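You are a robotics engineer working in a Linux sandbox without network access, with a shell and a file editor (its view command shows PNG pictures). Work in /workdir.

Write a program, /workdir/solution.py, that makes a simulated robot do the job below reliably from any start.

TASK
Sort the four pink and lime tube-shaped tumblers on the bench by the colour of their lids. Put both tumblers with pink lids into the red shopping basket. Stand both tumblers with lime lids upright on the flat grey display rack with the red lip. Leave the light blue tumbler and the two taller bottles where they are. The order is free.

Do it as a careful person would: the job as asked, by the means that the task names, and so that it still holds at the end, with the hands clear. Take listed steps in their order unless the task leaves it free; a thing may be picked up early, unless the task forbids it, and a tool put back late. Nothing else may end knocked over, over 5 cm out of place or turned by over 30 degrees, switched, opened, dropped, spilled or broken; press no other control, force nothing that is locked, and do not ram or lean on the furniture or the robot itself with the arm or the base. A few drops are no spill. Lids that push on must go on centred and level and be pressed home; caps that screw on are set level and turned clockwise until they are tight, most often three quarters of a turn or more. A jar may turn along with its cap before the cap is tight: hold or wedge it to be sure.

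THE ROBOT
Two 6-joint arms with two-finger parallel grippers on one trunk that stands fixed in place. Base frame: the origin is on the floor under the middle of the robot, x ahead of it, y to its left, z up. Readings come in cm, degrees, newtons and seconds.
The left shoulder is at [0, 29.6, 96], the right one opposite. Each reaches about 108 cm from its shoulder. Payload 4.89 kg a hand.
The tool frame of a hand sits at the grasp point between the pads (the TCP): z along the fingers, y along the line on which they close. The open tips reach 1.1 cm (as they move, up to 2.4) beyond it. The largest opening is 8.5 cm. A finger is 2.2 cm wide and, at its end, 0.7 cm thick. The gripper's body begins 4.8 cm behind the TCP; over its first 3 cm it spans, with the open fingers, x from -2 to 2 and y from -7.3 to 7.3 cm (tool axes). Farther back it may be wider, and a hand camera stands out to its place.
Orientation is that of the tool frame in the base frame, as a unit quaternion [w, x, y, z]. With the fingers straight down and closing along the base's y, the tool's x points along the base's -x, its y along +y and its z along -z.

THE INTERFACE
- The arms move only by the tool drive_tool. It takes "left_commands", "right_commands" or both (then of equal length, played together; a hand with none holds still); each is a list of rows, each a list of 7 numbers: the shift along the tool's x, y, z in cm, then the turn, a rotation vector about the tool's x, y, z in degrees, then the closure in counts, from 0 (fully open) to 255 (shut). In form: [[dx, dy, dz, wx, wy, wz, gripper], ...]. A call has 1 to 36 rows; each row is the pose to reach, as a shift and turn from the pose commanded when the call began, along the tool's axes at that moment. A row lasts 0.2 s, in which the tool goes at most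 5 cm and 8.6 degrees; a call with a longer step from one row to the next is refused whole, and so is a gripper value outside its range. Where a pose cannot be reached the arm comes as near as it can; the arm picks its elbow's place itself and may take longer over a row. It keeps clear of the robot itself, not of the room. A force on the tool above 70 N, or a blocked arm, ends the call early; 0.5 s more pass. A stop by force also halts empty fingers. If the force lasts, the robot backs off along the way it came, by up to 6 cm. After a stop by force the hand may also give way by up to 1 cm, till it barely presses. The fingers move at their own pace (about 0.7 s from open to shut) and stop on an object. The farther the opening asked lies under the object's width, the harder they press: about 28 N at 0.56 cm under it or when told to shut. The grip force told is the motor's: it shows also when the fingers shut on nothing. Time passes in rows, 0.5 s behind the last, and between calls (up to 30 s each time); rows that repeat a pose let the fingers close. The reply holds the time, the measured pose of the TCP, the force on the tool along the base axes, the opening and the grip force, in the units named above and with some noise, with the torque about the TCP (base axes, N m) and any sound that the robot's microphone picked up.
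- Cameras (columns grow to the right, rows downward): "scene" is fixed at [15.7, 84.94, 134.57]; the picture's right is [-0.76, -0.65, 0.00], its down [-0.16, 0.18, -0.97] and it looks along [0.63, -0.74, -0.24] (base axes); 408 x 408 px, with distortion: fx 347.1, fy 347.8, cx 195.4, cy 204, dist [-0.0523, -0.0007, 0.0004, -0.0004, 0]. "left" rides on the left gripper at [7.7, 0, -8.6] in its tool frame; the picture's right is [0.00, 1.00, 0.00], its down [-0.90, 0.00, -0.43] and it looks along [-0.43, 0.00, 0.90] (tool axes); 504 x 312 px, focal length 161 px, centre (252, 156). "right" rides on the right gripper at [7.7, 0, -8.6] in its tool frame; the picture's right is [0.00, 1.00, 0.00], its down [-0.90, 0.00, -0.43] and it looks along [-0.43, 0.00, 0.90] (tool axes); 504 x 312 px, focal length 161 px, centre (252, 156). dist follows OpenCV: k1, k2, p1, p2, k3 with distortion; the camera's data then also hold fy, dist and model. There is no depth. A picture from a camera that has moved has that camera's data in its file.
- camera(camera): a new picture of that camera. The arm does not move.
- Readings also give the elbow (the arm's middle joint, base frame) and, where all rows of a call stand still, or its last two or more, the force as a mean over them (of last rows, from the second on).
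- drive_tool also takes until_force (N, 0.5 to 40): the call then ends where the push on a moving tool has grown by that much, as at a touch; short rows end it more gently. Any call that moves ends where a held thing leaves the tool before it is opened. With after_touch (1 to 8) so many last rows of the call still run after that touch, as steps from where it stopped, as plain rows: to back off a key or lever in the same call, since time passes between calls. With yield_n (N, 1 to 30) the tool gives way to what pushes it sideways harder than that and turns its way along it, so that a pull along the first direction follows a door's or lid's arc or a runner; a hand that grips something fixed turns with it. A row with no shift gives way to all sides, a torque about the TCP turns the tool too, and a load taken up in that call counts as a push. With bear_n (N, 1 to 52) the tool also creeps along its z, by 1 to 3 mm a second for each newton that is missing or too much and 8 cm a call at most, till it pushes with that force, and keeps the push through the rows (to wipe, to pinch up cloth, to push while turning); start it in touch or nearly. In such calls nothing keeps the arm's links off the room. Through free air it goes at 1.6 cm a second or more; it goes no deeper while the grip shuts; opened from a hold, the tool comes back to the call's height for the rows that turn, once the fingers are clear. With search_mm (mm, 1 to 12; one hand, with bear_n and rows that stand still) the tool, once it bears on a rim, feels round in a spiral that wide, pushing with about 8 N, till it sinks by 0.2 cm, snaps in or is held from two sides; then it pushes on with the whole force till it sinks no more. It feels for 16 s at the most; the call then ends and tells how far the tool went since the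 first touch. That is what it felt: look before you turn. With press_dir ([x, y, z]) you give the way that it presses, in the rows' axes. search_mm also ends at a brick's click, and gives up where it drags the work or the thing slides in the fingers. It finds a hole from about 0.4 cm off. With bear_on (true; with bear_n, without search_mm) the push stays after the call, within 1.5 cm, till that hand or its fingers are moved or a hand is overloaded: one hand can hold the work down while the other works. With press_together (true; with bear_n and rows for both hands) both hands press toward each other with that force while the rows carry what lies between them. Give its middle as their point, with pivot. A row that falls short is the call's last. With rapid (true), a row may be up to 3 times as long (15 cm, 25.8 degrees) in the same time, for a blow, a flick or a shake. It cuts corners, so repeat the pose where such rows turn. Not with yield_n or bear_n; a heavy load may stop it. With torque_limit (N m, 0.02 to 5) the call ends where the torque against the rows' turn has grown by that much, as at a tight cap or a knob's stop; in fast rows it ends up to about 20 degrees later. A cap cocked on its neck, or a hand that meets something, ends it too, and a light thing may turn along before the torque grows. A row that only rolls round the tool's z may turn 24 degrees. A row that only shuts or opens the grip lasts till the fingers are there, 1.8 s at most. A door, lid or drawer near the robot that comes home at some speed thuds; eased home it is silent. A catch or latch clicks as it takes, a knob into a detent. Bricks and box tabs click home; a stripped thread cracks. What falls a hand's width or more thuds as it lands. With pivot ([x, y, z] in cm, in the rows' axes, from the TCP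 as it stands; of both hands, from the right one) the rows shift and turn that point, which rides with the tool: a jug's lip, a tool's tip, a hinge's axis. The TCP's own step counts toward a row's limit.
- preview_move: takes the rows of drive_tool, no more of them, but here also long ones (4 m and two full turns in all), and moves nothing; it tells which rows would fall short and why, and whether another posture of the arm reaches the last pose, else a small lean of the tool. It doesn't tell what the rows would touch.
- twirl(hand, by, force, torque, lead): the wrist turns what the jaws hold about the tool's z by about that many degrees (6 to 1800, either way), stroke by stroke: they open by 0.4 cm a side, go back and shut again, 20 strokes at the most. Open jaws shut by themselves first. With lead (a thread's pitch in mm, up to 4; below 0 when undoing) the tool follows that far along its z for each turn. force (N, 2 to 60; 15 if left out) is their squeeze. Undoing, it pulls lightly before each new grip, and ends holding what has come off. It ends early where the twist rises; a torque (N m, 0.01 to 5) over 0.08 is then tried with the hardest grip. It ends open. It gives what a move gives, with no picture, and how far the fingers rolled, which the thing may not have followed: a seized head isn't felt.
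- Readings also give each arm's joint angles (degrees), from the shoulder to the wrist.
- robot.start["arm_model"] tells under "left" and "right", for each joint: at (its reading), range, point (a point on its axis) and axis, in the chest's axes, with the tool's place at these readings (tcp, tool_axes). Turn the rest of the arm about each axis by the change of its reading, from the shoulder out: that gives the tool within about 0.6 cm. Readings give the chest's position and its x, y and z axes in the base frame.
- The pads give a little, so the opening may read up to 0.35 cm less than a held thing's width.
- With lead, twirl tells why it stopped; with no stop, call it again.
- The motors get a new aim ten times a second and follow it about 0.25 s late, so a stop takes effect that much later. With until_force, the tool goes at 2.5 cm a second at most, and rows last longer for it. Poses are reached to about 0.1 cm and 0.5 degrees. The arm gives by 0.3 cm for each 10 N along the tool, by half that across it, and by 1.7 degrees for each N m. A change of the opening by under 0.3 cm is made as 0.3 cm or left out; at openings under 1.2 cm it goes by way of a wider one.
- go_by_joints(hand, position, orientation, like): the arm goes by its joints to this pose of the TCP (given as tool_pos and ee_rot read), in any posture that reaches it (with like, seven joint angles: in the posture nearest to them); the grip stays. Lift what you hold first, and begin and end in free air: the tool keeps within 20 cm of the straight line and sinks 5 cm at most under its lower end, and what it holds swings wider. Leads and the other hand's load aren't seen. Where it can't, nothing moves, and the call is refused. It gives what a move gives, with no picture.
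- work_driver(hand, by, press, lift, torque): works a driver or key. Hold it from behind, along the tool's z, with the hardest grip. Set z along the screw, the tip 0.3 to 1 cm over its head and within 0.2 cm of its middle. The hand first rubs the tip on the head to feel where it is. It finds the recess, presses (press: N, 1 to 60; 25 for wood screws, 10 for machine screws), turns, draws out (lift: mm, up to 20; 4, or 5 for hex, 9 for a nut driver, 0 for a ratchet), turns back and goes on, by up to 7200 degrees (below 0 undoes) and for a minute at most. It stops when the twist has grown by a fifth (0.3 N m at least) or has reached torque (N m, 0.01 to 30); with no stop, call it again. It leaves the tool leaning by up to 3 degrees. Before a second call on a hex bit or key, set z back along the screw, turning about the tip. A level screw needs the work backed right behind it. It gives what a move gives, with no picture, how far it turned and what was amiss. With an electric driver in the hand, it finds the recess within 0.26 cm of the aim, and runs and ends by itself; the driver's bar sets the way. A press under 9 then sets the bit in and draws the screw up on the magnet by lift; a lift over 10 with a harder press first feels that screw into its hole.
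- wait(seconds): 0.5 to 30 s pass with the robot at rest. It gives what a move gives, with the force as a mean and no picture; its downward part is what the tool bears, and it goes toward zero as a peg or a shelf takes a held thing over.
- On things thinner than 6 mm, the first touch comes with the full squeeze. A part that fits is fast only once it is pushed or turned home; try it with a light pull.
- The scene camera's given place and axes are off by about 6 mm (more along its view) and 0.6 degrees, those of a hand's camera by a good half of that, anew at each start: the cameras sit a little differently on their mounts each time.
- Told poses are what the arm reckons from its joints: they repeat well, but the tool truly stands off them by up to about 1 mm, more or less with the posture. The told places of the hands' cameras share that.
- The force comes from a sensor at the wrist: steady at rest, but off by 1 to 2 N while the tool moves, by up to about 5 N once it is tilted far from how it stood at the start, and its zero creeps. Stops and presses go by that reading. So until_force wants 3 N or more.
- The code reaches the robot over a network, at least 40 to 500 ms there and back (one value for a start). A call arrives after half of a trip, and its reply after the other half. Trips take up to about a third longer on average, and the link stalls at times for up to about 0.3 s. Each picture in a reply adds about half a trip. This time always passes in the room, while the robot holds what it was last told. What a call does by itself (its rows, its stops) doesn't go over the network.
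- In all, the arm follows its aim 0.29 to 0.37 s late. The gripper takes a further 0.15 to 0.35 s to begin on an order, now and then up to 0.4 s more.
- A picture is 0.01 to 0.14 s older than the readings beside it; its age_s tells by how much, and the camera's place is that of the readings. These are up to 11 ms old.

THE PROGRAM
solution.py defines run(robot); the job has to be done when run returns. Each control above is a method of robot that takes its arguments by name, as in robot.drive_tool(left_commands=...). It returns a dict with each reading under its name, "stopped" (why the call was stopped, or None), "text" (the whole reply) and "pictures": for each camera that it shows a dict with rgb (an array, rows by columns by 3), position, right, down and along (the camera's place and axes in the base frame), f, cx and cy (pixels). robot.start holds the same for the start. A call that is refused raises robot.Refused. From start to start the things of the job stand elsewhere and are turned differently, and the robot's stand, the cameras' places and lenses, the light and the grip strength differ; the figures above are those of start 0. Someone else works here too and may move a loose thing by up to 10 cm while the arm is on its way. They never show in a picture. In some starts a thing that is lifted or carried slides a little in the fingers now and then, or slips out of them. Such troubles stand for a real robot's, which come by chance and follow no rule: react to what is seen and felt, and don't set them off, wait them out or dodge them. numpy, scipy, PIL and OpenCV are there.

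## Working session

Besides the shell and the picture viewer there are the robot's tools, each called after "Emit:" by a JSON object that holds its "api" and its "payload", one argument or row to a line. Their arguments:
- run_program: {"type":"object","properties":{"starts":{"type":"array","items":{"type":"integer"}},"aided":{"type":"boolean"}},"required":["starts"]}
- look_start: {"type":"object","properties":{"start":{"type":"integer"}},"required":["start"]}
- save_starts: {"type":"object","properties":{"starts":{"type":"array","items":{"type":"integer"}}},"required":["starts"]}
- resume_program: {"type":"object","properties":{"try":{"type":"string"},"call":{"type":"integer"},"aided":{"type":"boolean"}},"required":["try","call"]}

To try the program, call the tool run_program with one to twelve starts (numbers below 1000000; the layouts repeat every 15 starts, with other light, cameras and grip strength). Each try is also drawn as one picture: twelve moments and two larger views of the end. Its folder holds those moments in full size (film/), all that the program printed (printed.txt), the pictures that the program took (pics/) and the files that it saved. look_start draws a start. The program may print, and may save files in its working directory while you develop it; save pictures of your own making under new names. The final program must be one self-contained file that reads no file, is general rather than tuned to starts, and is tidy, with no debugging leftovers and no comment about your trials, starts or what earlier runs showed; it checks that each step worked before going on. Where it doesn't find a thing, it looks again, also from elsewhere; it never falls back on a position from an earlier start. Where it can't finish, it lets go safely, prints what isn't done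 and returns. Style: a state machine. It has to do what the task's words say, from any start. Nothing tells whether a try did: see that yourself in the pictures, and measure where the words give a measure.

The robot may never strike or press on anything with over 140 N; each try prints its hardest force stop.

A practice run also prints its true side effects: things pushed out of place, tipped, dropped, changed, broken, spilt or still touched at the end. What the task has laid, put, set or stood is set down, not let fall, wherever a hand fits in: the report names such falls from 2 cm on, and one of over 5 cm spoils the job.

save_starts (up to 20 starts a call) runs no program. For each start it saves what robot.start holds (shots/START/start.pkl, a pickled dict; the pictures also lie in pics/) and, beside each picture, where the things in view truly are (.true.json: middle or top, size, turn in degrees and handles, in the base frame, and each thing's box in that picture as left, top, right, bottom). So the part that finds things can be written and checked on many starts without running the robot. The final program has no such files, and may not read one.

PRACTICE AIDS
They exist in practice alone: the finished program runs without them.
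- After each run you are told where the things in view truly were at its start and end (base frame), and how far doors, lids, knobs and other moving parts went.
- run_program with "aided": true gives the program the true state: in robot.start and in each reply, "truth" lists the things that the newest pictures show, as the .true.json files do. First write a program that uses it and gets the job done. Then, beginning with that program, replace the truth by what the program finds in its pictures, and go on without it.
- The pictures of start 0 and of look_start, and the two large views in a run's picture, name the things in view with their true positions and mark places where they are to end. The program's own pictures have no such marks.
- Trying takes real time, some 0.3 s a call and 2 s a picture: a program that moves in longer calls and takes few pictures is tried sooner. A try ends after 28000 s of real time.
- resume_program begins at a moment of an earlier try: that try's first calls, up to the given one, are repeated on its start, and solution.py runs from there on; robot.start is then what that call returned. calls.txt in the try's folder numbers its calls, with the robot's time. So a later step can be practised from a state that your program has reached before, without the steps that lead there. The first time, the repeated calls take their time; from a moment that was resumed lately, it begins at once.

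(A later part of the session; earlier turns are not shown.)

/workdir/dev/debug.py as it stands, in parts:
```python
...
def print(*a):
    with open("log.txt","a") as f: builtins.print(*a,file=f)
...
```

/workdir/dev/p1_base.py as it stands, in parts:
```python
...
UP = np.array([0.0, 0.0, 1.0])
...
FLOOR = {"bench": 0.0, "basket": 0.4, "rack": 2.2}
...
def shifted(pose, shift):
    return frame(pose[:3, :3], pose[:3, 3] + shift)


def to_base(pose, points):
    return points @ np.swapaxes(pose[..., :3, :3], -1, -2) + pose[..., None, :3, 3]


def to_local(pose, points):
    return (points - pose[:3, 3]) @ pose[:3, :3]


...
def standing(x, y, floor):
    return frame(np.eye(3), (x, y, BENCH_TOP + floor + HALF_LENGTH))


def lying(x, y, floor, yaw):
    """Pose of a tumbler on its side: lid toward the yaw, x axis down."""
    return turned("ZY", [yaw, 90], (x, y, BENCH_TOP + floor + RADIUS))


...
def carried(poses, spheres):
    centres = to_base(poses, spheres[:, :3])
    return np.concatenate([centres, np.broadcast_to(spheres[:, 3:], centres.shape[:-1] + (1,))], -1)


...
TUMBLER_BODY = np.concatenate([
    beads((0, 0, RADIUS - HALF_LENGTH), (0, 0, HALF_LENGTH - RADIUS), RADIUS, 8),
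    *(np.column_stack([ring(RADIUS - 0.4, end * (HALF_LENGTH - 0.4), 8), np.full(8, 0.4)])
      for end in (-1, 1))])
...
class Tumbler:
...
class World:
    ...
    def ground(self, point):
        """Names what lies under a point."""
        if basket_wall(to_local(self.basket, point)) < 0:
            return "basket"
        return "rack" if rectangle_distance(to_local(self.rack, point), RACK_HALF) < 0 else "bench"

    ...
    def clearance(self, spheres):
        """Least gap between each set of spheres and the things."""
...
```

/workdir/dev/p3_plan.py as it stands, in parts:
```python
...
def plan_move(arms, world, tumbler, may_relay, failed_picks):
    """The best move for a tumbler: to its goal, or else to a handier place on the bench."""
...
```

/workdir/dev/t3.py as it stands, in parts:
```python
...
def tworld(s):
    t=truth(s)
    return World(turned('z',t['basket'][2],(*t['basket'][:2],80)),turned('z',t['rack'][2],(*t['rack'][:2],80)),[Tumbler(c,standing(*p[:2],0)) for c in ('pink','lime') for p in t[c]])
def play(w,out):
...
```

```bash
cd /workdir; cat > dev/t16.py <<'E'
from t3 import *
def one(a):
    k,where=a; np.set_printoptions(precision=1); rng=np.random.default_rng(k); w=tworld(k%15)
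    col='pink' if where=='basket' or (where=='bench' and k%2) else 'lime'
    w.tumblers=[]
    for n,c,l in (('rack','lime',(10,-2,0)),)+((('rack','lime',(-2,3,0)),) if col=='pink' else ())+((('basket','pink',(7,0,0)),) if col=='pink' and rng.random()<.5 else ()):
        w.tumblers.append(Tumbler(c,standing(*to_base(getattr(w,n),np.array([l]))[0,:2],FLOOR[n])))
    while True:
        p=np.array([rng.uniform(66,110 if where!='bench' else 100),rng.uniform(-50,45),80])
        if w.ground(p)!=where: continue
        P=lying(*p[:2],FLOOR[where],rng.uniform(0,360))
        if w.clearance(carried(shifted(P,.1*UP),TUMBLER_BODY))>0: break
    t=Tumbler(col,P); w.tumblers.append(t); out=[]; head=f'{k} {where} {col} {P[:2,3]} ax{P[:2,2]} local{to_local(w.basket,P[:3,3])[:2]}'
    if where=='basket':
        m=plan_move(arms,w,t,True,[]); return m is not None,head
    ok=play(w,out); return ok,head+f' n={len(out)} '+('' if ok else out[-1][:100])
if __name__=='__main__':
    from multiprocessing import Pool
    for where in sys.argv[1:]:
        R=Pool(2).map(one,[(k,where) for k in range(30)])
        print(where,sum(r[0] for r in R),len(R))
        for ok,h in R:
            if not ok: print('  ',h)
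E
time OMP_NUM_THREADS=1 python3 dev/t16.py basket bench rack
```

```text
basket 1 30
   0 basket pink [ 90.7 -25.4] ax[0.1 1. ] local[5.6 1.3]
   1 basket pink [ 95.1 -26.7] ax[ 0.1 -1. ] local[-0.7 -3.1]
   2 basket pink [ 93.  -41.8] ax[-0.  1.] local[-5.8 -1. ]
   3 basket pink [ 91.6 -41.1] ax[-0.9  0.4] local[-10.1   0.4]
   4 basket pink [ 91.9 -41.1] ax[0.6 0.8] local[-5.1  0.1]
   6 basket pink [ 91.8 -19.7] ax[-0.9  0.5] local[6.3 0.2]
   7 basket pink [ 94.6 -29.6] ax[-0.9 -0.4] local[-4.1  2.5]
   8 basket pink [ 84.7 -29.4] ax[-0.1 -1. ] local[-3.4  7.3]
   9 basket pink [101.2 -29.1] ax[-0.2 -1. ] local[ 1.9 -4.2]
   10 basket pink [ 99.  -26.8] ax[ 0.4 -0.9] local[-0.8 -2. ]
   11 basket pink [ 86.5 -37.9] ax[-0.1 -1. ] local[-6.9  5.5]
   12 basket pink [ 92.1 -26.3] ax[1.  0.3] local[-0.3 -0.1]
   13 basket pink [ 87.9 -26.4] ax[ 0.2 -1. ] local[4.6 4.1]
   14 basket pink [ 87.8 -42.7] ax[-0.4 -0.9] local[-6.7  4.2]
   15 basket pink [ 91.2 -36.1] ax[-0.2 -1. ] local[-5.1  0.8]
   16 basket pink [ 92.7 -26.5] ax[-0.1  1. ] local[-0.5 -0.7]
   17 basket pink [ 90.2 -41.5] ax[0. 1.] local[-5.5  1.8]
   18 basket pink [ 88.5 -34.5] ax[ 0.3 -0.9] local[-3.5  3.5]
   19 basket pink [ 85.6 -30.5] ax[-0.1 -1. ] local[5.5 6.4]
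   20 basket pink [ 79.4 -46.2] ax[0. 1.] local[ 3.1 -6.1]
   21 basket pink [ 91.3 -23.4] ax[0.4 0.9] local[2.6 0.7]
   22 basket pink [ 85.9 -33.8] ax[ 1.  -0.1] local[4.6 6.7]
   23 basket pink [ 90.7 -22.5] ax[ 0. -1.] local[3.5 1.3]
   24 basket pink [100.4 -36.5] ax[-0.1 -1. ] local[-5.5 -3.4]
   25 basket pink [ 97.9 -30.1] ax[-0.5 -0.9] local[-4.1 -0.9]
   26 basket pink [ 92.6 -35.1] ax[-0.9 -0.4] local[-4.1 -0.6]
   27 basket pink [ 93.4 -33.1] ax[0.6 0.8] local[-7.1 -1.4]
   28 basket pink [ 91.7 -34.6] ax[-1.   0.3] local[-3.6  0.3]
   29 basket pink [ 91.2 -43.4] ax[-0.6 -0.8] local[-7.4  0.8]
bench 28 30
   1 bench pink [ 72.9 -25.1] ax[ 0. -1.] local[ 0.9 19.1] n=1   STUCK [('pink', array([ 72.9, -25.1,  82.8]))]
   29 bench pink [83.2 -0.7] ax[-0.1  1. ] local[35.3  8.8] n=1   STUCK [('pink', array([83.2, -0.7, 82.8]))]
rack 23 30
   1 rack lime [109.2  41.4] ax[-0.2 -1. ] local[ 67.4 -17.2] n=1   STUCK [('lime', array([109.2,  41.4,  85. ]))]
   6 rack lime [109.1  28.6] ax[ 0.2 -1. ] local[ 54.6 -17.1] n=1   STUCK [('lime', array([109.1,  28.6,  85. ]))]
   7 rack lime [109.8  25.3] ax[-0.7 -0.7] local[-19.3 -52.4] n=1   STUCK [('lime', array([109.8,  25.3,  85. ]))]
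   8 rack lime [108.6  20.3] ax[-0.4  0.9] local[ 46.3 -16.6] n=1   STUCK [('lime', array([108.6,  20.3,  85. ]))]
   17 rack lime [109.6   3.7] ax[0.1 1. ] local[ 39.7 -17.6] n=1   STUCK [('lime', array([109.6,   3.7,  85. ]))]
   25 rack lime [97.7 14. ] ax[ 0.1 -1. ] local[40.  -0.7] n=1   STUCK [('lime', array([97.7, 14. , 85. ]))]
   28 rack lime [103.5  34.1] ax[ 0.1 -1. ] local[ 65.1 -11.5] n=1   STUCK [('lime', array([103.5,  34.1,  85. ]))]/workdir/dev/t3.py:3: RuntimeWarning: invalid value encountered in arccos
  z=P[:3,2]; return f"{P[:3,3]} h{np.degrees(np.arctan2(z[1],z[0])):.0f} l{np.degrees(np.arccos(-z[2])):.0f}"

real	1m8.249s
user	2m3.787s
sys	0m2.584s
```

```bash
cd /workdir/dev; cat build.sh; wc -l p*.py; cat p1_base.py p2_see.py
```

```text
cd /workdir/dev; cat p1_base.py p2_see.py p3_plan.py p4_drive.py p5_job.py "$@" > ../solution.py; python3 -m py_compile ../solution.py
  318 p1_base.py
  421 p2_see.py
  228 p3_plan.py
   76 p4_drive.py
  313 p5_job.py
 1356 total
"""Sorts the tumblers: pink lids into the basket, lime lids upright onto the rack.

Lengths are in cm in the base frame and poses are 4 x 4 matrices. A tumbler's frame sits
at its middle with z toward the lid; those of basket and rack sit on the bench top.
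"""
from dataclasses import dataclass, field, replace
from enum import Enum, auto

import cv2
import numpy as np
from scipy.ndimage import map_coordinates
from scipy.optimize import minimize
from scipy.spatial.distance import cdist
from scipy.spatial.transform import Rotation

SIDES = ("left", "right")
UP = np.array([0.0, 0.0, 1.0])
GOAL = {"pink": "basket", "lime": "rack"}
PER_COLOUR = 2

BENCH_TOP = 80.0
RADIUS, HALF_LENGTH, LID_HEIGHT = 2.8, 10.0, 2.9
BASKET_FOOT, BASKET_MOUTH, BASKET_RIM = (17.0, 10.5), (20.2, 13.7), (21.5, 15.0)
BASKET_HEIGHT = 23.0
RACK_HALF, RACK_LIP, RACK_BACK = (20.0, 13.8), 3.5, 7.2
FLOOR = {"bench": 0.0, "basket": 0.4, "rack": 2.2}

OPEN, SHUT = 0, 255
FULL_OPENING = 8.5


# ---------------------------------------------------------------- geometry

def unit(v):
    v = np.asarray(v, float)
    return v / np.maximum(np.linalg.norm(v, axis=-1, keepdims=True), 1e-9)


def frame(axes, origin):
    pose = np.eye(4)
    pose[:3, :3], pose[:3, 3] = axes, origin
    return pose


def turned(axis, degrees, origin=(0, 0, 0)):
    return frame(Rotation.from_euler(axis, degrees, degrees=True).as_matrix(), origin)


def shifted(pose, shift):
    return frame(pose[:3, :3], pose[:3, 3] + shift)


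def to_base(pose, points):
    return points @ np.swapaxes(pose[..., :3, :3], -1, -2) + pose[..., None, :3, 3]


def to_local(pose, points):
    return (points - pose[:3, 3]) @ pose[:3, :3]


def grid(*axes):
    return np.stack(np.meshgrid(*axes, indexing="ij"), -1).reshape(-1, len(axes))


def ring(radius, height, count):
    angle = np.linspace(0, 2 * np.pi, count, endpoint=False)
    return np.column_stack([radius * np.cos(angle), radius * np.sin(angle), np.full(count, height)])


def leaning(point, heading, lean):
    """Tool pose whose fingers lean from straight down toward a heading, camera on top."""
    return turned("ZYX", [heading, -lean, 180], point)


def standing(x, y, floor):
    return frame(np.eye(3), (x, y, BENCH_TOP + floor + HALF_LENGTH))


def lying(x, y, floor, yaw):
    """Pose of a tumbler on its side: lid toward the yaw, x axis down."""
    return turned("ZY", [yaw, 90], (x, y, BENCH_TOP + floor + RADIUS))


def outside(*gaps):
    """Signed distance to a solid from the signed distances to its pairs of faces."""
    gaps = np.array(gaps)
    return np.sqrt((np.maximum(gaps, 0) ** 2).sum(0)) + np.minimum(gaps.max(0), 0)


def rectangle_distance(p, half, corner=0.0):
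    return outside(abs(p[..., 0]) - half[0] + corner, abs(p[..., 1]) - half[1] + corner) - corner


def cylinder_distance(p, radius=RADIUS, half=HALF_LENGTH):
    return outside(np.hypot(p[..., 0], p[..., 1]) - radius, abs(p[..., 2]) - half)


def basket_wall(p):
    """Level distance to the tapered wall, negative inside the basket."""
    half = [np.interp(p[..., 2], (0, BASKET_HEIGHT), ends) for ends in zip(BASKET_FOOT, BASKET_MOUTH)]
    return rectangle_distance(p, half, 3.0)


def basket_distance(p):
    wall = outside(abs(basket_wall(p)) - 0.2, p[..., 2] - BASKET_HEIGHT)
    rim = outside(abs(rectangle_distance(p, BASKET_RIM, 4.0) + 0.8) - 0.8,
                  abs(p[..., 2] - BASKET_HEIGHT + 0.4) - 1.6)
    return np.minimum(wall, rim)


def rack_distance(p):
    along, across, height = abs(p[..., 0]) - RACK_HALF[0], p[..., 1], p[..., 2]
    return np.min([outside(along, abs(across) - RACK_HALF[1], height - FLOOR["rack"]),
                   outside(along, abs(across + RACK_HALF[1]), height - RACK_LIP),
                   outside(along, abs(across - RACK_HALF[1]), height - RACK_BACK)], axis=0)


def beads(start, end, radius, count):
    """Spheres (x, y, z, radius) strung from one point to another."""
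    centres = np.linspace(start, end, count, axis=-2)
    return np.concatenate([centres, np.full(centres.shape[:-1] + (1,), radius)], -1)


def carried(poses, spheres):
    centres = to_base(poses, spheres[:, :3])
    return np.concatenate([centres, np.broadcast_to(spheres[:, 3:], centres.shape[:-1] + (1,))], -1)


def finger_spheres(opening):
    inner = opening / 2
    slide = np.sqrt(5.75 ** 2 - (inner - 0.55) ** 2) - 4.4
    parts = []
    for x, y in grid((-1, 1), (-1, 1)):
        heel = (0.9 * x, y * (inner + 2.4), slide - 4.0)
        parts += [beads((0.7 * x, y * (inner + 0.4), slide + 0.7),
                        (0.7 * x, y * (inner + 0.9), slide - 1.8), 0.45, 3),
                  beads((1.3 * x, y * (inner + 1.0), slide - 3.2), heel, 0.7, 2),
                  beads((1.2 * x, y * (inner + 2.3), slide - 5.4), (1.2 * x, 6.2 * y, -7.9), 0.8, 3),
                  beads((1.1 * x, y * inner, slide - 4.9), (1.1 * x, 4.5 * y, -8.0), 0.9, 2)]
    return np.concatenate(parts)


HAND_BODY = np.concatenate([
    beads((0, -1.8, -8.2), (0, 1.8, -8.2), 2.2, 2),
    np.column_stack([ring(2.8, -10.2, 8), np.full(8, 1.1)]),
    beads((-4.6, 0, -8.6), (-4.6, 0, -10.3), 1.7, 2),
    beads((5.0, 0, -11.4), (6.5, 0, -10.7), 1.0, 2),
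    beads((8.3, -0.7, -9.9), (8.3, 0.7, -9.9), 2.0, 2)])
PALM_EDGE = beads((2.6, -1.5, -6.55), (2.6, 1.5, -6.55), 0.7, 5)
TUMBLER_BODY = np.concatenate([
    beads((0, 0, RADIUS - HALF_LENGTH), (0, 0, HALF_LENGTH - RADIUS), RADIUS, 8),
    *(np.column_stack([ring(RADIUS - 0.4, end * (HALF_LENGTH - 0.4), 8), np.full(8, 0.4)])
      for end in (-1, 1))])


class Arm:
    """Closed-form kinematics of one arm, elbow up. The right arm mirrors the left."""

    def __init__(self, side, start):
        model = start["arm_model"][side]
        self.side = side
        self.flip = np.array([1.0, 1.0 if side == "left" else -1.0, 1.0])
        point = np.array(model["point"]) * self.flip
        normal = np.array(model["axis"][1]) * self.flip * self.flip[1]
        self.base = point[0] + np.array(start["chest position"]) * self.flip
        offset = (point - point[0]) @ normal
        flat = point - np.outer(offset, normal)
        self.offsets = offset[[1, 3, 5]]
        self.upper = np.linalg.norm(flat[3] - flat[1])
        self.fore = np.linalg.norm(flat[4] - flat[3])
        span = np.array(model["tcp"]) - np.array(model["point"][5])
        self.hand = abs(span @ np.array(model["axis"][6]))
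        self.link = abs(span @ np.array(model["axis"][5]))
        self.low, self.high = np.radians(np.delete(model["range"], 2, axis=0) + [2, -2]).T
        self.low[[2, 4]], self.high[4] = np.radians([10, 22]), np.radians(158)
        self.lookout = self.view_pose((65, 26, 134), -22, 39)

    def view_pose(self, point, heading, lean):
        """A pose given for the left arm, on this arm's side."""
        return leaning(np.array(point) * self.flip, heading * self.flip[1], lean)

    def solve(self, poses):
        """Joint angles for tool poses, NaN where they are out of reach."""
        poses = np.reshape(poses, (-1, 4, 4))
        x, z, p = (poses[:, :3, i] * self.flip for i in (0, 2, 3))
        w = p - self.hand * z - self.base
        with np.errstate(invalid="ignore"):
            pan = np.arctan2(w[:, 1], w[:, 0]) - np.arcsin(self.offsets[2] / np.hypot(w[:, 0], w[:, 1]))
            ahead = np.stack([np.cos(pan), np.sin(pan), 0 * pan], 1)
            normal = np.cross(UP, ahead)
            link = unit(np.cross(z, normal))
            w = w - self.link * link
            out, up = (w * ahead).sum(1), w[:, 2]
            elbow = np.arccos((out ** 2 + up ** 2 - self.upper ** 2 - self.fore ** 2)
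                              / (2 * self.upper * self.fore))
        lift = np.arctan2(out, up) - np.arctan2(self.fore * np.sin(elbow),
                                                self.upper + self.fore * np.cos(elbow))
        pitch = lift + elbow + np.arctan2(link[:, 2], (link * ahead).sum(1))
        pitch = (pitch + np.pi / 2) % (2 * np.pi) - np.pi / 2
        swing = np.arccos(np.clip(-(z * normal).sum(1), -1, 1))
        roll = np.arctan2((np.cross(link, x) * z).sum(1), -(link * x).sum(1))
        return np.stack([-pan, lift, elbow, pitch, swing, roll], 1)

    def allows(self, q):
        return ((q >= self.low) & (q <= self.high)).all(1)

    def chain(self, q):
        """Tool poses for joint angles, and spheres that cover the links up to the gripper."""
        cos, sin = (lambda a: np.cos(a)[:, None]), (lambda a: np.sin(a)[:, None])
        ahead = np.stack([np.cos(q[:, 0]), -np.sin(q[:, 0]), 0 * q[:, 0]], 1)
        normal = np.cross(UP, ahead)
        bend = q[:, 1] + q[:, 2]
        elbow = self.base + self.upper * (ahead * sin(q[:, 1]) + UP * cos(q[:, 1]))
        wrist = elbow + self.fore * (ahead * sin(bend) + UP * cos(bend))
        link = ahead * cos(q[:, 3] - bend) + UP * sin(q[:, 3] - bend)
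        z = -normal * cos(q[:, 4]) + np.cross(normal, link) * sin(q[:, 4])
        x = -link * cos(q[:, 5]) + np.cross(z, link) * sin(q[:, 5])
        upper, fore, hand = (normal * offset for offset in self.offsets)
        knuckle = wrist + hand + self.link * link
        tip = knuckle + self.hand * z
        links = np.concatenate([beads(self.base + upper, elbow + upper, 6.5, 5),
                                beads(elbow + fore, wrist + fore, 4.4, 10),
                                beads(wrist + fore + 2 * normal, wrist + hand, 4.3, 5),
                                beads(wrist + hand - 1.5 * link, knuckle, 4.3, 4),
                                beads(knuckle - 2 * z, tip - 13 * z, 4.2, 5)], 1)
        links[..., :3] *= self.flip
        x, z, tip = x * self.flip, z * self.flip, tip * self.flip
        poses = np.tile(np.eye(4), (len(q), 1, 1))
        poses[:, :3] = np.stack([x, np.cross(z, x), z, tip], 2)
        return poses, links

    def route(self, *stops):
        """Closely spaced poses on straight legs through the stops, or None if out of reach."""
        q = self.solve(np.array(stops))
        if np.isnan(q).any():
            return None
        legs = [stops[0][None]]
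        for a, b, qa, qb in zip(stops, stops[1:], q, q[1:]):
            count = 2 + int(max(np.linalg.norm(b[:3, 3] - a[:3, 3]), 20 * abs(qb - qa).max()))
            leg = self.chain(np.linspace(qa, qb, count))[0]
            turn = Rotation.from_matrix(b[:3, :3] @ a[:3, :3].T).as_rotvec()
            if abs(qb - qa)[5] < np.pi / 3:
                turns = Rotation.from_rotvec(np.linspace(0 * turn, turn, count))
                leg[:, :3, :3] = turns.as_matrix() @ a[:3, :3]
            leg[:, :3, 3] = np.linspace(a[:3, 3], b[:3, 3], count)
            legs.append(leg[1:])
        path = np.concatenate(legs)
        return path if (abs(np.diff(self.solve(path), axis=0)) < 0.5).all() else None

    def drawn_in(self, pose, direction=None):
        """The pose, moved level toward the shoulder as far as is needed to reach it."""
        inward = unit((self.base * self.flip - pose[:3, 3]) * (1, 1, 0))
        if direction is not None:
            inward = direction * np.sign(direction @ inward)
        options = np.array([shifted(pose, inward * step) for step in np.arange(0, 20, 0.5)])
        return options[np.argmax(self.solve(options)[:, 2] > np.radians(16))]


@dataclass(eq=False)
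class Tumbler:
    colour: str
    pose: np.ndarray
    lid: str = None

    def __post_init__(self):
        self.lid = self.lid or self.colour

    @property
    def centre(self):
        return self.pose[:3, 3]

    @property
    def upright(self):
        return self.pose[2, 2] > 0.98

    @property
    def fallen(self):
        return self.pose[2, 2] < 0.7


@dataclass
class World:
    """What stands on the bench. Bystanders are (x, y, radius, height) of things to leave alone."""
    basket: np.ndarray
    rack: np.ndarray
    tumblers: list = field(default_factory=list)
    bystanders: list = field(default_factory=list)

    def without(self, tumbler):
        return replace(self, tumblers=[t for t in self.tumblers if t is not tumbler])

    def ground(self, point):
        """Names what lies under a point."""
        if basket_wall(to_local(self.basket, point)) < 0:
            return "basket"
        return "rack" if rectangle_distance(to_local(self.rack, point), RACK_HALF) < 0 else "bench"

    def move_container(self, name, pose):
        """Puts the basket or the rack, with what it holds, at a new pose."""
        change = pose @ np.linalg.inv(getattr(self, name))
        for tumbler in self.tumblers:
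            if self.ground(tumbler.centre) == name:
                tumbler.pose = change @ tumbler.pose
        setattr(self, name, pose)

    def is_sorted(self, tumbler):
        goal = GOAL[tumbler.lid]
        return self.ground(tumbler.centre) == goal and (tumbler.upright or goal == "basket")

    def clearance(self, spheres):
        """Least gap between each set of spheres and the things."""
        p = spheres[..., :3]
        gaps = [p[..., 2] - BENCH_TOP, basket_distance(to_local(self.basket, p)),
                rack_distance(to_local(self.rack, p))]
        gaps += [cylinder_distance(to_local(t.pose, p)) for t in self.tumblers]
        gaps += [cylinder_distance(p - (x, y, BENCH_TOP), radius, height)
                 for x, y, radius, height in self.bystanders]
        return (np.min(gaps, axis=0) - spheres[..., 3]).min(-1)


# ---------------------------------------------------------------- perception

SEARCH_X, SEARCH_Y = (50, 135), (-70, 80)
BYSTANDERS = {"light blue": (3.5, 21.0), "blue": (4.5, 28.0), "peach": (5.0, 32.0)}


def rounded_outline(half, corner, height):
    points = ring(corner, height, 24) @ turned("z", 7.5)[:3, :3]
    points[:, :2] += np.sign(points[:, :2]) * (np.array(half) - corner)
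    return points


TUMBLER_SHAPE = np.concatenate([ring(RADIUS, end * (HALF_LENGTH - 0.3), 24) for end in (-1, 1)])
RACK_SHELF = grid((-RACK_HALF[0], RACK_HALF[0]), (-RACK_HALF[1], RACK_HALF[1]), (FLOOR["rack"],))
RACK_WALL = grid((-RACK_HALF[0], RACK_HALF[0]), (RACK_HALF[1],), (1, RACK_BACK))
SHAPE = {"basket": np.concatenate([rounded_outline(BASKET_FOOT, 3.0, 0.0),
                                   rounded_outline(BASKET_RIM, 4.0, BASKET_HEIGHT - 2),
                                   rounded_outline(BASKET_RIM, 4.0, BASKET_HEIGHT + 0.4)]),
         "rack": np.concatenate([RACK_SHELF, RACK_WALL])}


def ramp(value, zero, one):
    return np.clip((value - zero) / (one - zero), 0, 1)


def disc(radius):
    return cv2.getStructuringElement(cv2.MORPH_ELLIPSE, (2 * radius + 1, 2 * radius + 1))


class View:
    """A hand camera's picture, split into soft colour masks relative to the bench's colour."""

    def __init__(self, picture, robot_spheres, bench_colour=None):
        self.position = np.array(picture["position"], float)
< truncated lines 363-467 >
...   """For each view, how well the silhouette is borne out, from -1 to 1."""
        return self.totals(points) / self.areas(points)

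    def fit(self, shape, pose, shifts=((1, 0, 0), (0, 1, 0)), turns=(), step=1.0):
        """Shifts and turns a pose along the given axes until the shape fits best."""
        shifts, turns = np.reshape(shifts, (-1, 3)), np.reshape(turns, (-1, 3))
        sizes = np.sqrt(self.areas(to_base(pose, shape)))

        def moved(x):
            turn = cv2.Rodrigues(0.08 * x[len(shifts):] @ turns)[0]
            return frame(turn @ pose[:3, :3], pose[:3, 3] + x[:len(shifts)] @ shifts)

        def misfit(x):
            return 0.002 * x @ x - (self.totals(to_base(moved(x), shape)) / sizes).sum()

        count = len(shifts) + len(turns)
        simplex = step * (np.vstack([np.zeros(count), np.eye(count)]) - 0.25)
        options = {"initial_simplex": simplex, "xatol": 0.02, "fatol": 0.01, "maxfev": 400}
        return moved(minimize(misfit, simplex[0], method="Nelder-Mead", options=options).x)


def basket_mask(view, pose):
    """The red patch that lies where the basket is thought to be, with handles and holes filled."""
    expected = view.silhouette(to_base(pose, SHAPE["basket"]))
    red = cv2.morphologyEx((view.masks["red"] > 0.5).astype(np.uint8), cv2.MORPH_CLOSE, disc(3))
    count, labels = cv2.connectedComponents(cv2.morphologyEx(red, cv2.MORPH_OPEN, disc(5)))
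    share = np.bincount(labels.ravel(), expected.ravel(), count) / np.bincount(labels.ravel(), None, count)
    core = ((share > 0.4)[labels] & (labels > 0)).astype(np.uint8)
    mask = np.maximum(view.masks["red"], view.masks["dark"] * (1 - view.blocked))
    mask = cv2.morphologyEx(mask, cv2.MORPH_CLOSE, disc(2))
    handle = 2.2 * view.project(pose[:3, 3] + BASKET_HEIGHT * UP)[1]
    mask *= cv2.distanceTransform(1 - core, cv2.DIST_L2, 3) < min(handle, 20)
    if core.any():
        cv2.fillConvexPoly(mask, cv2.convexHull(cv2.findNonZero(core)), 1)
    return mask


def container_evidence(views, name, pose, basket):
    weights = []
    for view in views:
        unsure = cv2.dilate(view.masks["pink"] + view.masks["lime"] + view.masks["glare"], disc(2))
        if name == "basket":
            mask = basket_mask(view, pose)
        else:
            covered = view.silhouette(to_base(basket, SHAPE["basket"]), 3)
            whole, shelf, wall = (view.silhouette(to_base(pose, part))
                                  for part in (SHAPE["rack"], RACK_SHELF, RACK_WALL))
            mask = cv2.morphologyEx(np.maximum(view.masks["rack"], view.masks["red"]), cv2.MORPH_CLOSE, disc(2))
            mask, unsure = mask * (1 - covered), unsure + covered + whole * (1 - shelf) * (1 - wall)
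        weights.append(view.weights(mask, unsure))
    return Evidence(views, weights)


def fit_container(views, name, pose, basket):
    """Refines the pose of the basket or the rack; also tells how well it is borne out."""
    evidence = container_evidence(views, name, pose, basket)
    pose = evidence.fit(SHAPE[name], pose, turns=UP, step=2.0)
    return pose, evidence.shares(to_base(pose, SHAPE[name])).max()


def moved_container(views, world, name):
    """The new pose of the basket or the rack if it has plainly moved, else None."""
    old = new = getattr(world, name)
    views = [view for view in views if view.faces(to_base(old, SHAPE[name]))]
    if not views:
        return None
    for _ in range(2):
        new, share = fit_container(views, name, new, world.basket)
    evidence = container_evidence(views, name, new, world.basket)
    before, after = (evidence.totals(to_base(pose, SHAPE[name])) for pose in (old, new))
    gain = ((after - before) / evidence.areas(to_base(new, SHAPE[name]))).mean()
    return new if differs(new, old, SHAPE[name], 2.5) and gain > 0.07 and share > 0.3 else None


def lip_redness(views, rack):
    strip = to_base(rack, grid(np.arange(-18, 19), np.linspace(-4, 4, 25) - RACK_HALF[1], (RACK_LIP,)))
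    return sum(np.median(view.sample(view.masks["lip"], strip).reshape(-1, 25).max(1)) for view in views)


def find_container(views, name, basket=None):
    """Searches the whole bench for the basket or the rack. None if it is not seen."""
    if name == "basket":
        marks = [("red", rounded_outline(BASKET_MOUTH, 3.0, BASKET_HEIGHT - 3)[::2], 1.0),
                 ("red", grid((-14, -5, 5, 14), (-8, 0, 8), (1,)), 1.0),
                 ("red", rounded_outline(np.add(BASKET_RIM, 4), 14.0, BASKET_HEIGHT)[::2], -0.5)]
    else:
        marks = [("rack", grid((-17, -6, 6, 17), (-10, 0, 11), (FLOOR["rack"],)), 1.0),
                 ("rack", rounded_outline(np.add(RACK_HALF, 4), 10.0, FLOOR["rack"])[::2], -0.5)]
    places = grid(np.arange(*SEARCH_X, 2.0), np.arange(*SEARCH_Y, 2.0), (BENCH_TOP,))
    yaws = np.arange(0, 180, 10)
    scores = np.zeros((len(yaws), len(places)))
    for view in views:
        for colour, points, weight in marks:
            soft = cv2.GaussianBlur(view.masks[colour], (0, 0), 2)
            for i, yaw in enumerate(yaws):
                scores[i] += weight * view.sample(soft, places[:, None] + to_base(turned("z", yaw), points)).mean(1)
    i, j = np.unravel_index(scores.argmax(), scores.shape)
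    fits = [fit_container(views, name, turned("z", yaws[i] + turn, places[j]), basket)
            for turn in ((0, 180) if name == "rack" else (0,))]
    pose = max((pose for pose, _ in fits), key=lambda option: lip_redness(views, option))
    pose, share = fit_container(views, name, pose, basket)
    return pose if share > 0.4 else None


def tumbler_evidence(views, world, tumbler, taken=None):
    """What speaks for and against a tumbler near its supposed place."""
    weights = []
    axis = to_base(tumbler.pose, grid((0,), (0,), (-8, 0, 8)))
    for view in views:
        others = np.zeros_like(view.blocked)
        for other in world.without(tumbler).tumblers:
            others = np.maximum(others, view.silhouette(to_base(other.pose, TUMBLER_SHAPE), 2))
        own = np.maximum(view.masks[tumbler.colour], view.masks[tumbler.lid])
        unsure = others + sum(view.masks[name] for name in (*GOAL, "glare")) - own
        if view.behind_basket(world.basket, axis).any():
            unsure += 0.9 * view.silhouette(to_base(world.basket, SHAPE["basket"]), 1)
        weights.append(view.weights(own * (1 - 0.9 * others), unsure))
    return Evidence(views, weights)


class TumblerSearch:
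    """Scores every spot on the bench for a standing or lying tube of a colour."""

    def __init__(self, views, world):
        self.views, self.world = views, world
        xs, ys = np.arange(*SEARCH_X, 1.0), np.arange(*SEARCH_Y, 1.0)
        self.size = (len(xs), len(ys))
        self.spots = grid(xs, ys, (BENCH_TOP,))
        self.floors = np.select([basket_wall(to_local(world.basket, self.spots)) < 0,
                                 rectangle_distance(to_local(world.rack, self.spots), RACK_HALF) < 0],
                                [FLOOR["basket"], FLOOR["rack"]])
        levels = np.array([RADIUS, 7.0, 11.0, 15.0, 18.0, 19.7])
        points = self.spots[:, None] + (self.floors[:, None] + levels)[..., None] * UP
        self.in_wall = abs(basket_wall(to_local(world.basket, points))) < RADIUS - 1.3
        self.indices = []
        for view in views:
            pixels = view.project(points[:, :, None] + ring(0.7 * RADIUS, 0, 6))[0]
            pixels[view.behind_basket(world.basket, points)] = -1
            self.indices.append(view.index(pixels))

    def level_scores(self, colour):
        scores = []
        for view, index in zip(self.views, self.indices):
            known = np.zeros_like(view.blocked)
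            for tumbler in self.world.tumblers:
                known = np.maximum(known, view.silhouette(to_base(tumbler.pose, TUMBLER_SHAPE), 2)
                                   * cv2.dilate(view.masks[tumbler.colour], disc(1)))
            unsure = known + sum(view.masks[other] for other in GOAL if other != colour)
            weights = view.weights(view.masks[colour] * (1 - known), unsure)
            scores.append(np.append(weights, np.float32(0))[index].mean(-1))
        return np.where(self.in_wall, -1.0, np.sum(scores, axis=0) / 2)

    def bystander(self, colour):
        scores = self.level_scores(colour).mean(1)
        return (*self.spots[scores.argmax(), :2], *BYSTANDERS[colour]) if scores.max() > 0.5 else None

    def next_tumbler(self, colour):
        """The best tumbler of the colour that the world does not hold yet, or None."""
        levels = self.level_scores(colour)
        upright = levels.mean(1)
        guesses = []
        for _ in range(3):
            i = upright.argmax()
            guesses.append((upright[i], standing(*self.spots[i, :2], self.floors[i]), (), 1.1))
            upright[np.linalg.norm(self.spots - self.spots[i], axis=1) < RADIUS] = -1
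        yaws, flat = np.arange(0, 180, 10), []
        for yaw in yaws:
            kernel = np.zeros((15, 15), np.float32)
            for x, y, _ in np.rint(to_base(turned("z", yaw), grid(np.linspace(-7, 7, 7), (0,), (0,)))):
                kernel[7 + int(x), 7 + int(y)] = 1 / 7
            flat.append(cv2.filter2D(levels[:, 0].reshape(self.size), -1, kernel).ravel())
        k, i = np.unravel_index(np.argmax(flat), np.shape(flat))
        guesses.append((flat[k][i], lying(*self.spots[i, :2], self.floors[i], yaws[k]), UP, 1.0))
        best, found = 0.0, None
        for score, pose, turns, favour in guesses:
            if score < max(0.18, 0.75 * max(guess[0] for guess in guesses)):
                continue
            evidence = tumbler_evidence(self.views, self.world, Tumbler(colour, pose))
            pose = evidence.fit(TUMBLER_SHAPE, pose, turns=turns)
            body = to_base(pose, TUMBLER_SHAPE)
            merit = favour * evidence.shares(body) @ np.sqrt(evidence.areas(body))
            if merit > best:
                best, found = merit, Tumbler(colour, pose)
        return found


def allow_for_tilt(views, world, tumbler):
    """Frees the pose of a tumbler that plainly leans on something."""
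    evidence = tumbler_evidence(views, world, tumbler)
    before = np.sort(evidence.shares(to_base(tumbler.pose, TUMBLER_SHAPE)))
    if before[0] < 0.8:
        pose = evidence.fit(TUMBLER_SHAPE, tumbler.pose, np.eye(3), tumbler.pose[:3, :2].T, 2.0)
        after = np.sort(evidence.shares(to_base(pose, TUMBLER_SHAPE)))
        if pose[:3, 2] @ tumbler.pose[:3, 2] < 0.99 and after[-2] > 0.55 and (after - before).mean() > 0.08:
            tumbler.pose = pose


def lid_colour(views, tumbler):
    """The colour of a standing tumbler's lid; that of its body unless the top plainly shows another."""
    top = to_base(tumbler.pose, ring(1.2, HALF_LENGTH - 0.5, 8))
    return max(GOAL, key=lambda colour: np.mean([view.sample(view.masks[colour], top) for view in views])
               + 0.6 * (colour == tumbler.colour))


def find_world(views):
    """Everything on the bench, from overview pictures. None if basket or rack is not seen."""
    basket = find_container(views, "basket")
    rack = None if basket is None else find_container(views, "rack", basket)
    if rack is None:
        return None
    world = World(basket, rack)
    search = TumblerSearch(views, world)
    for colour in sorted(GOAL) * PER_COLOUR:
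        world.tumblers += filter(None, [search.next_tumbler(colour)])
    for tumbler in world.tumblers:
        allow_for_tilt(views, world, tumbler)
        if tumbler.upright:
            tumbler.lid = lid_colour(views, tumbler)
    world.bystanders = list(filter(None, map(search.bystander, BYSTANDERS)))
    return world


def relocate(view, earlier_views, world, tumbler):
    """The tumbler's pose from a close look near its supposed place, or None if it is not there.

    One that does not stand may rest on anything, so earlier views help to tell its height and slope.
    """
    if tumbler.upright:
        pose = tumbler_evidence([view], world, tumbler).fit(TUMBLER_SHAPE, tumbler.pose)
    else:
        evidence, pose = tumbler_evidence([view] + earlier_views, world, tumbler), tumbler.pose
        for _ in range(2):
            pose = evidence.fit(TUMBLER_SHAPE, pose, np.eye(3), pose[:3, :2].T)
    return pose if agreement([view], world, tumbler, pose) > 0.35 else None


def agreement(views, world, tumbler, pose):
    """From -1 to 1: how far the visible part of the silhouette has the tumbler's colour. NaN if hidden."""
    evidence = tumbler_evidence(views, world, tumbler)
    body = to_base(pose, TUMBLER_SHAPE)
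    visible = Evidence(views, map(abs, evidence.weights)).shares(body).sum()
    return evidence.shares(body).sum() / visible if visible > 0.3 else np.nan


def differs(pose, other, shape, limit):
    return np.linalg.norm(to_base(pose, shape) - to_base(other, shape), axis=1).max() > limit


def scene_changed(views, world, target):
    """Tells whether anything but the target has left the place that the world has for it."""
    return (any(moved_container(views, world, name) is not None for name in SHAPE)
            or any(agreement(views, world, t, t.pose) < 0.1 for t in world.without(target).tumblers))


def seam_contrast(view, pose):
    """Depth of the dark line under the lid, if the lid is at the end that the pose says."""
    eye = to_local(pose, view.position)
    angles = np.arctan2(eye[1], eye[0]) + np.linspace(-0.7, 0.7, 15)
    heights = HALF_LENGTH - LID_HEIGHT + np.arange(-1.4, 1.45, 0.05)
    angle, height = grid(angles, heights).T
    points = to_base(pose, np.column_stack([RADIUS * np.cos(angle), RADIUS * np.sin(angle), height]))
    shade = map_coordinates(view.rgb[..., :2].sum(2), view.project(points)[0].T[::-1], order=1, mode="nearest")
    profile = np.log(shade).reshape(len(angles), -1).mean(0)
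    return (np.minimum(profile[:-16], profile[16:]) - profile[8:-8]).max()


def held_pose(views, world, tumbler, tool, least_gain):
    """Where the tumbler sits in the fingers, which let it slide and swing between their pads.

    The first view is that of the holding hand. The tumbler's pose stays unless another fits better by the gain.
    """
    evidence = tumbler_evidence(views, world, tumbler)
    slid = Evidence(views[:1], evidence.weights[:1]).fit(TUMBLER_SHAPE, tumbler.pose, tool[:3, :3].T, step=0.6)
    swung = evidence.fit(TUMBLER_SHAPE, slid, tool[:3, :3].T, tool[:3, 1])
    before, after_swing = (evidence.shares(to_base(pose, TUMBLER_SHAPE)) for pose in (tumbler.pose, swung))
    camera_errors = np.concatenate([ring(reach, 0, count) for reach, count in ((0, 1), (0.6, 6), (1.2, 12))])
    after_slide = np.max([evidence.shares(to_base(slid, TUMBLER_SHAPE) + error) for error in camera_errors], axis=0)
    if (swung[:3, 2] @ slid[:3, 2] < np.cos(np.radians(5)) and after_swing.min() > 0.4
            and after_swing[-1] > max(before[-1], after_slide[-1]) + 0.05):
        return swung
    return slid if after_slide[0] > before[0] + least_gain else tumbler.pose
```

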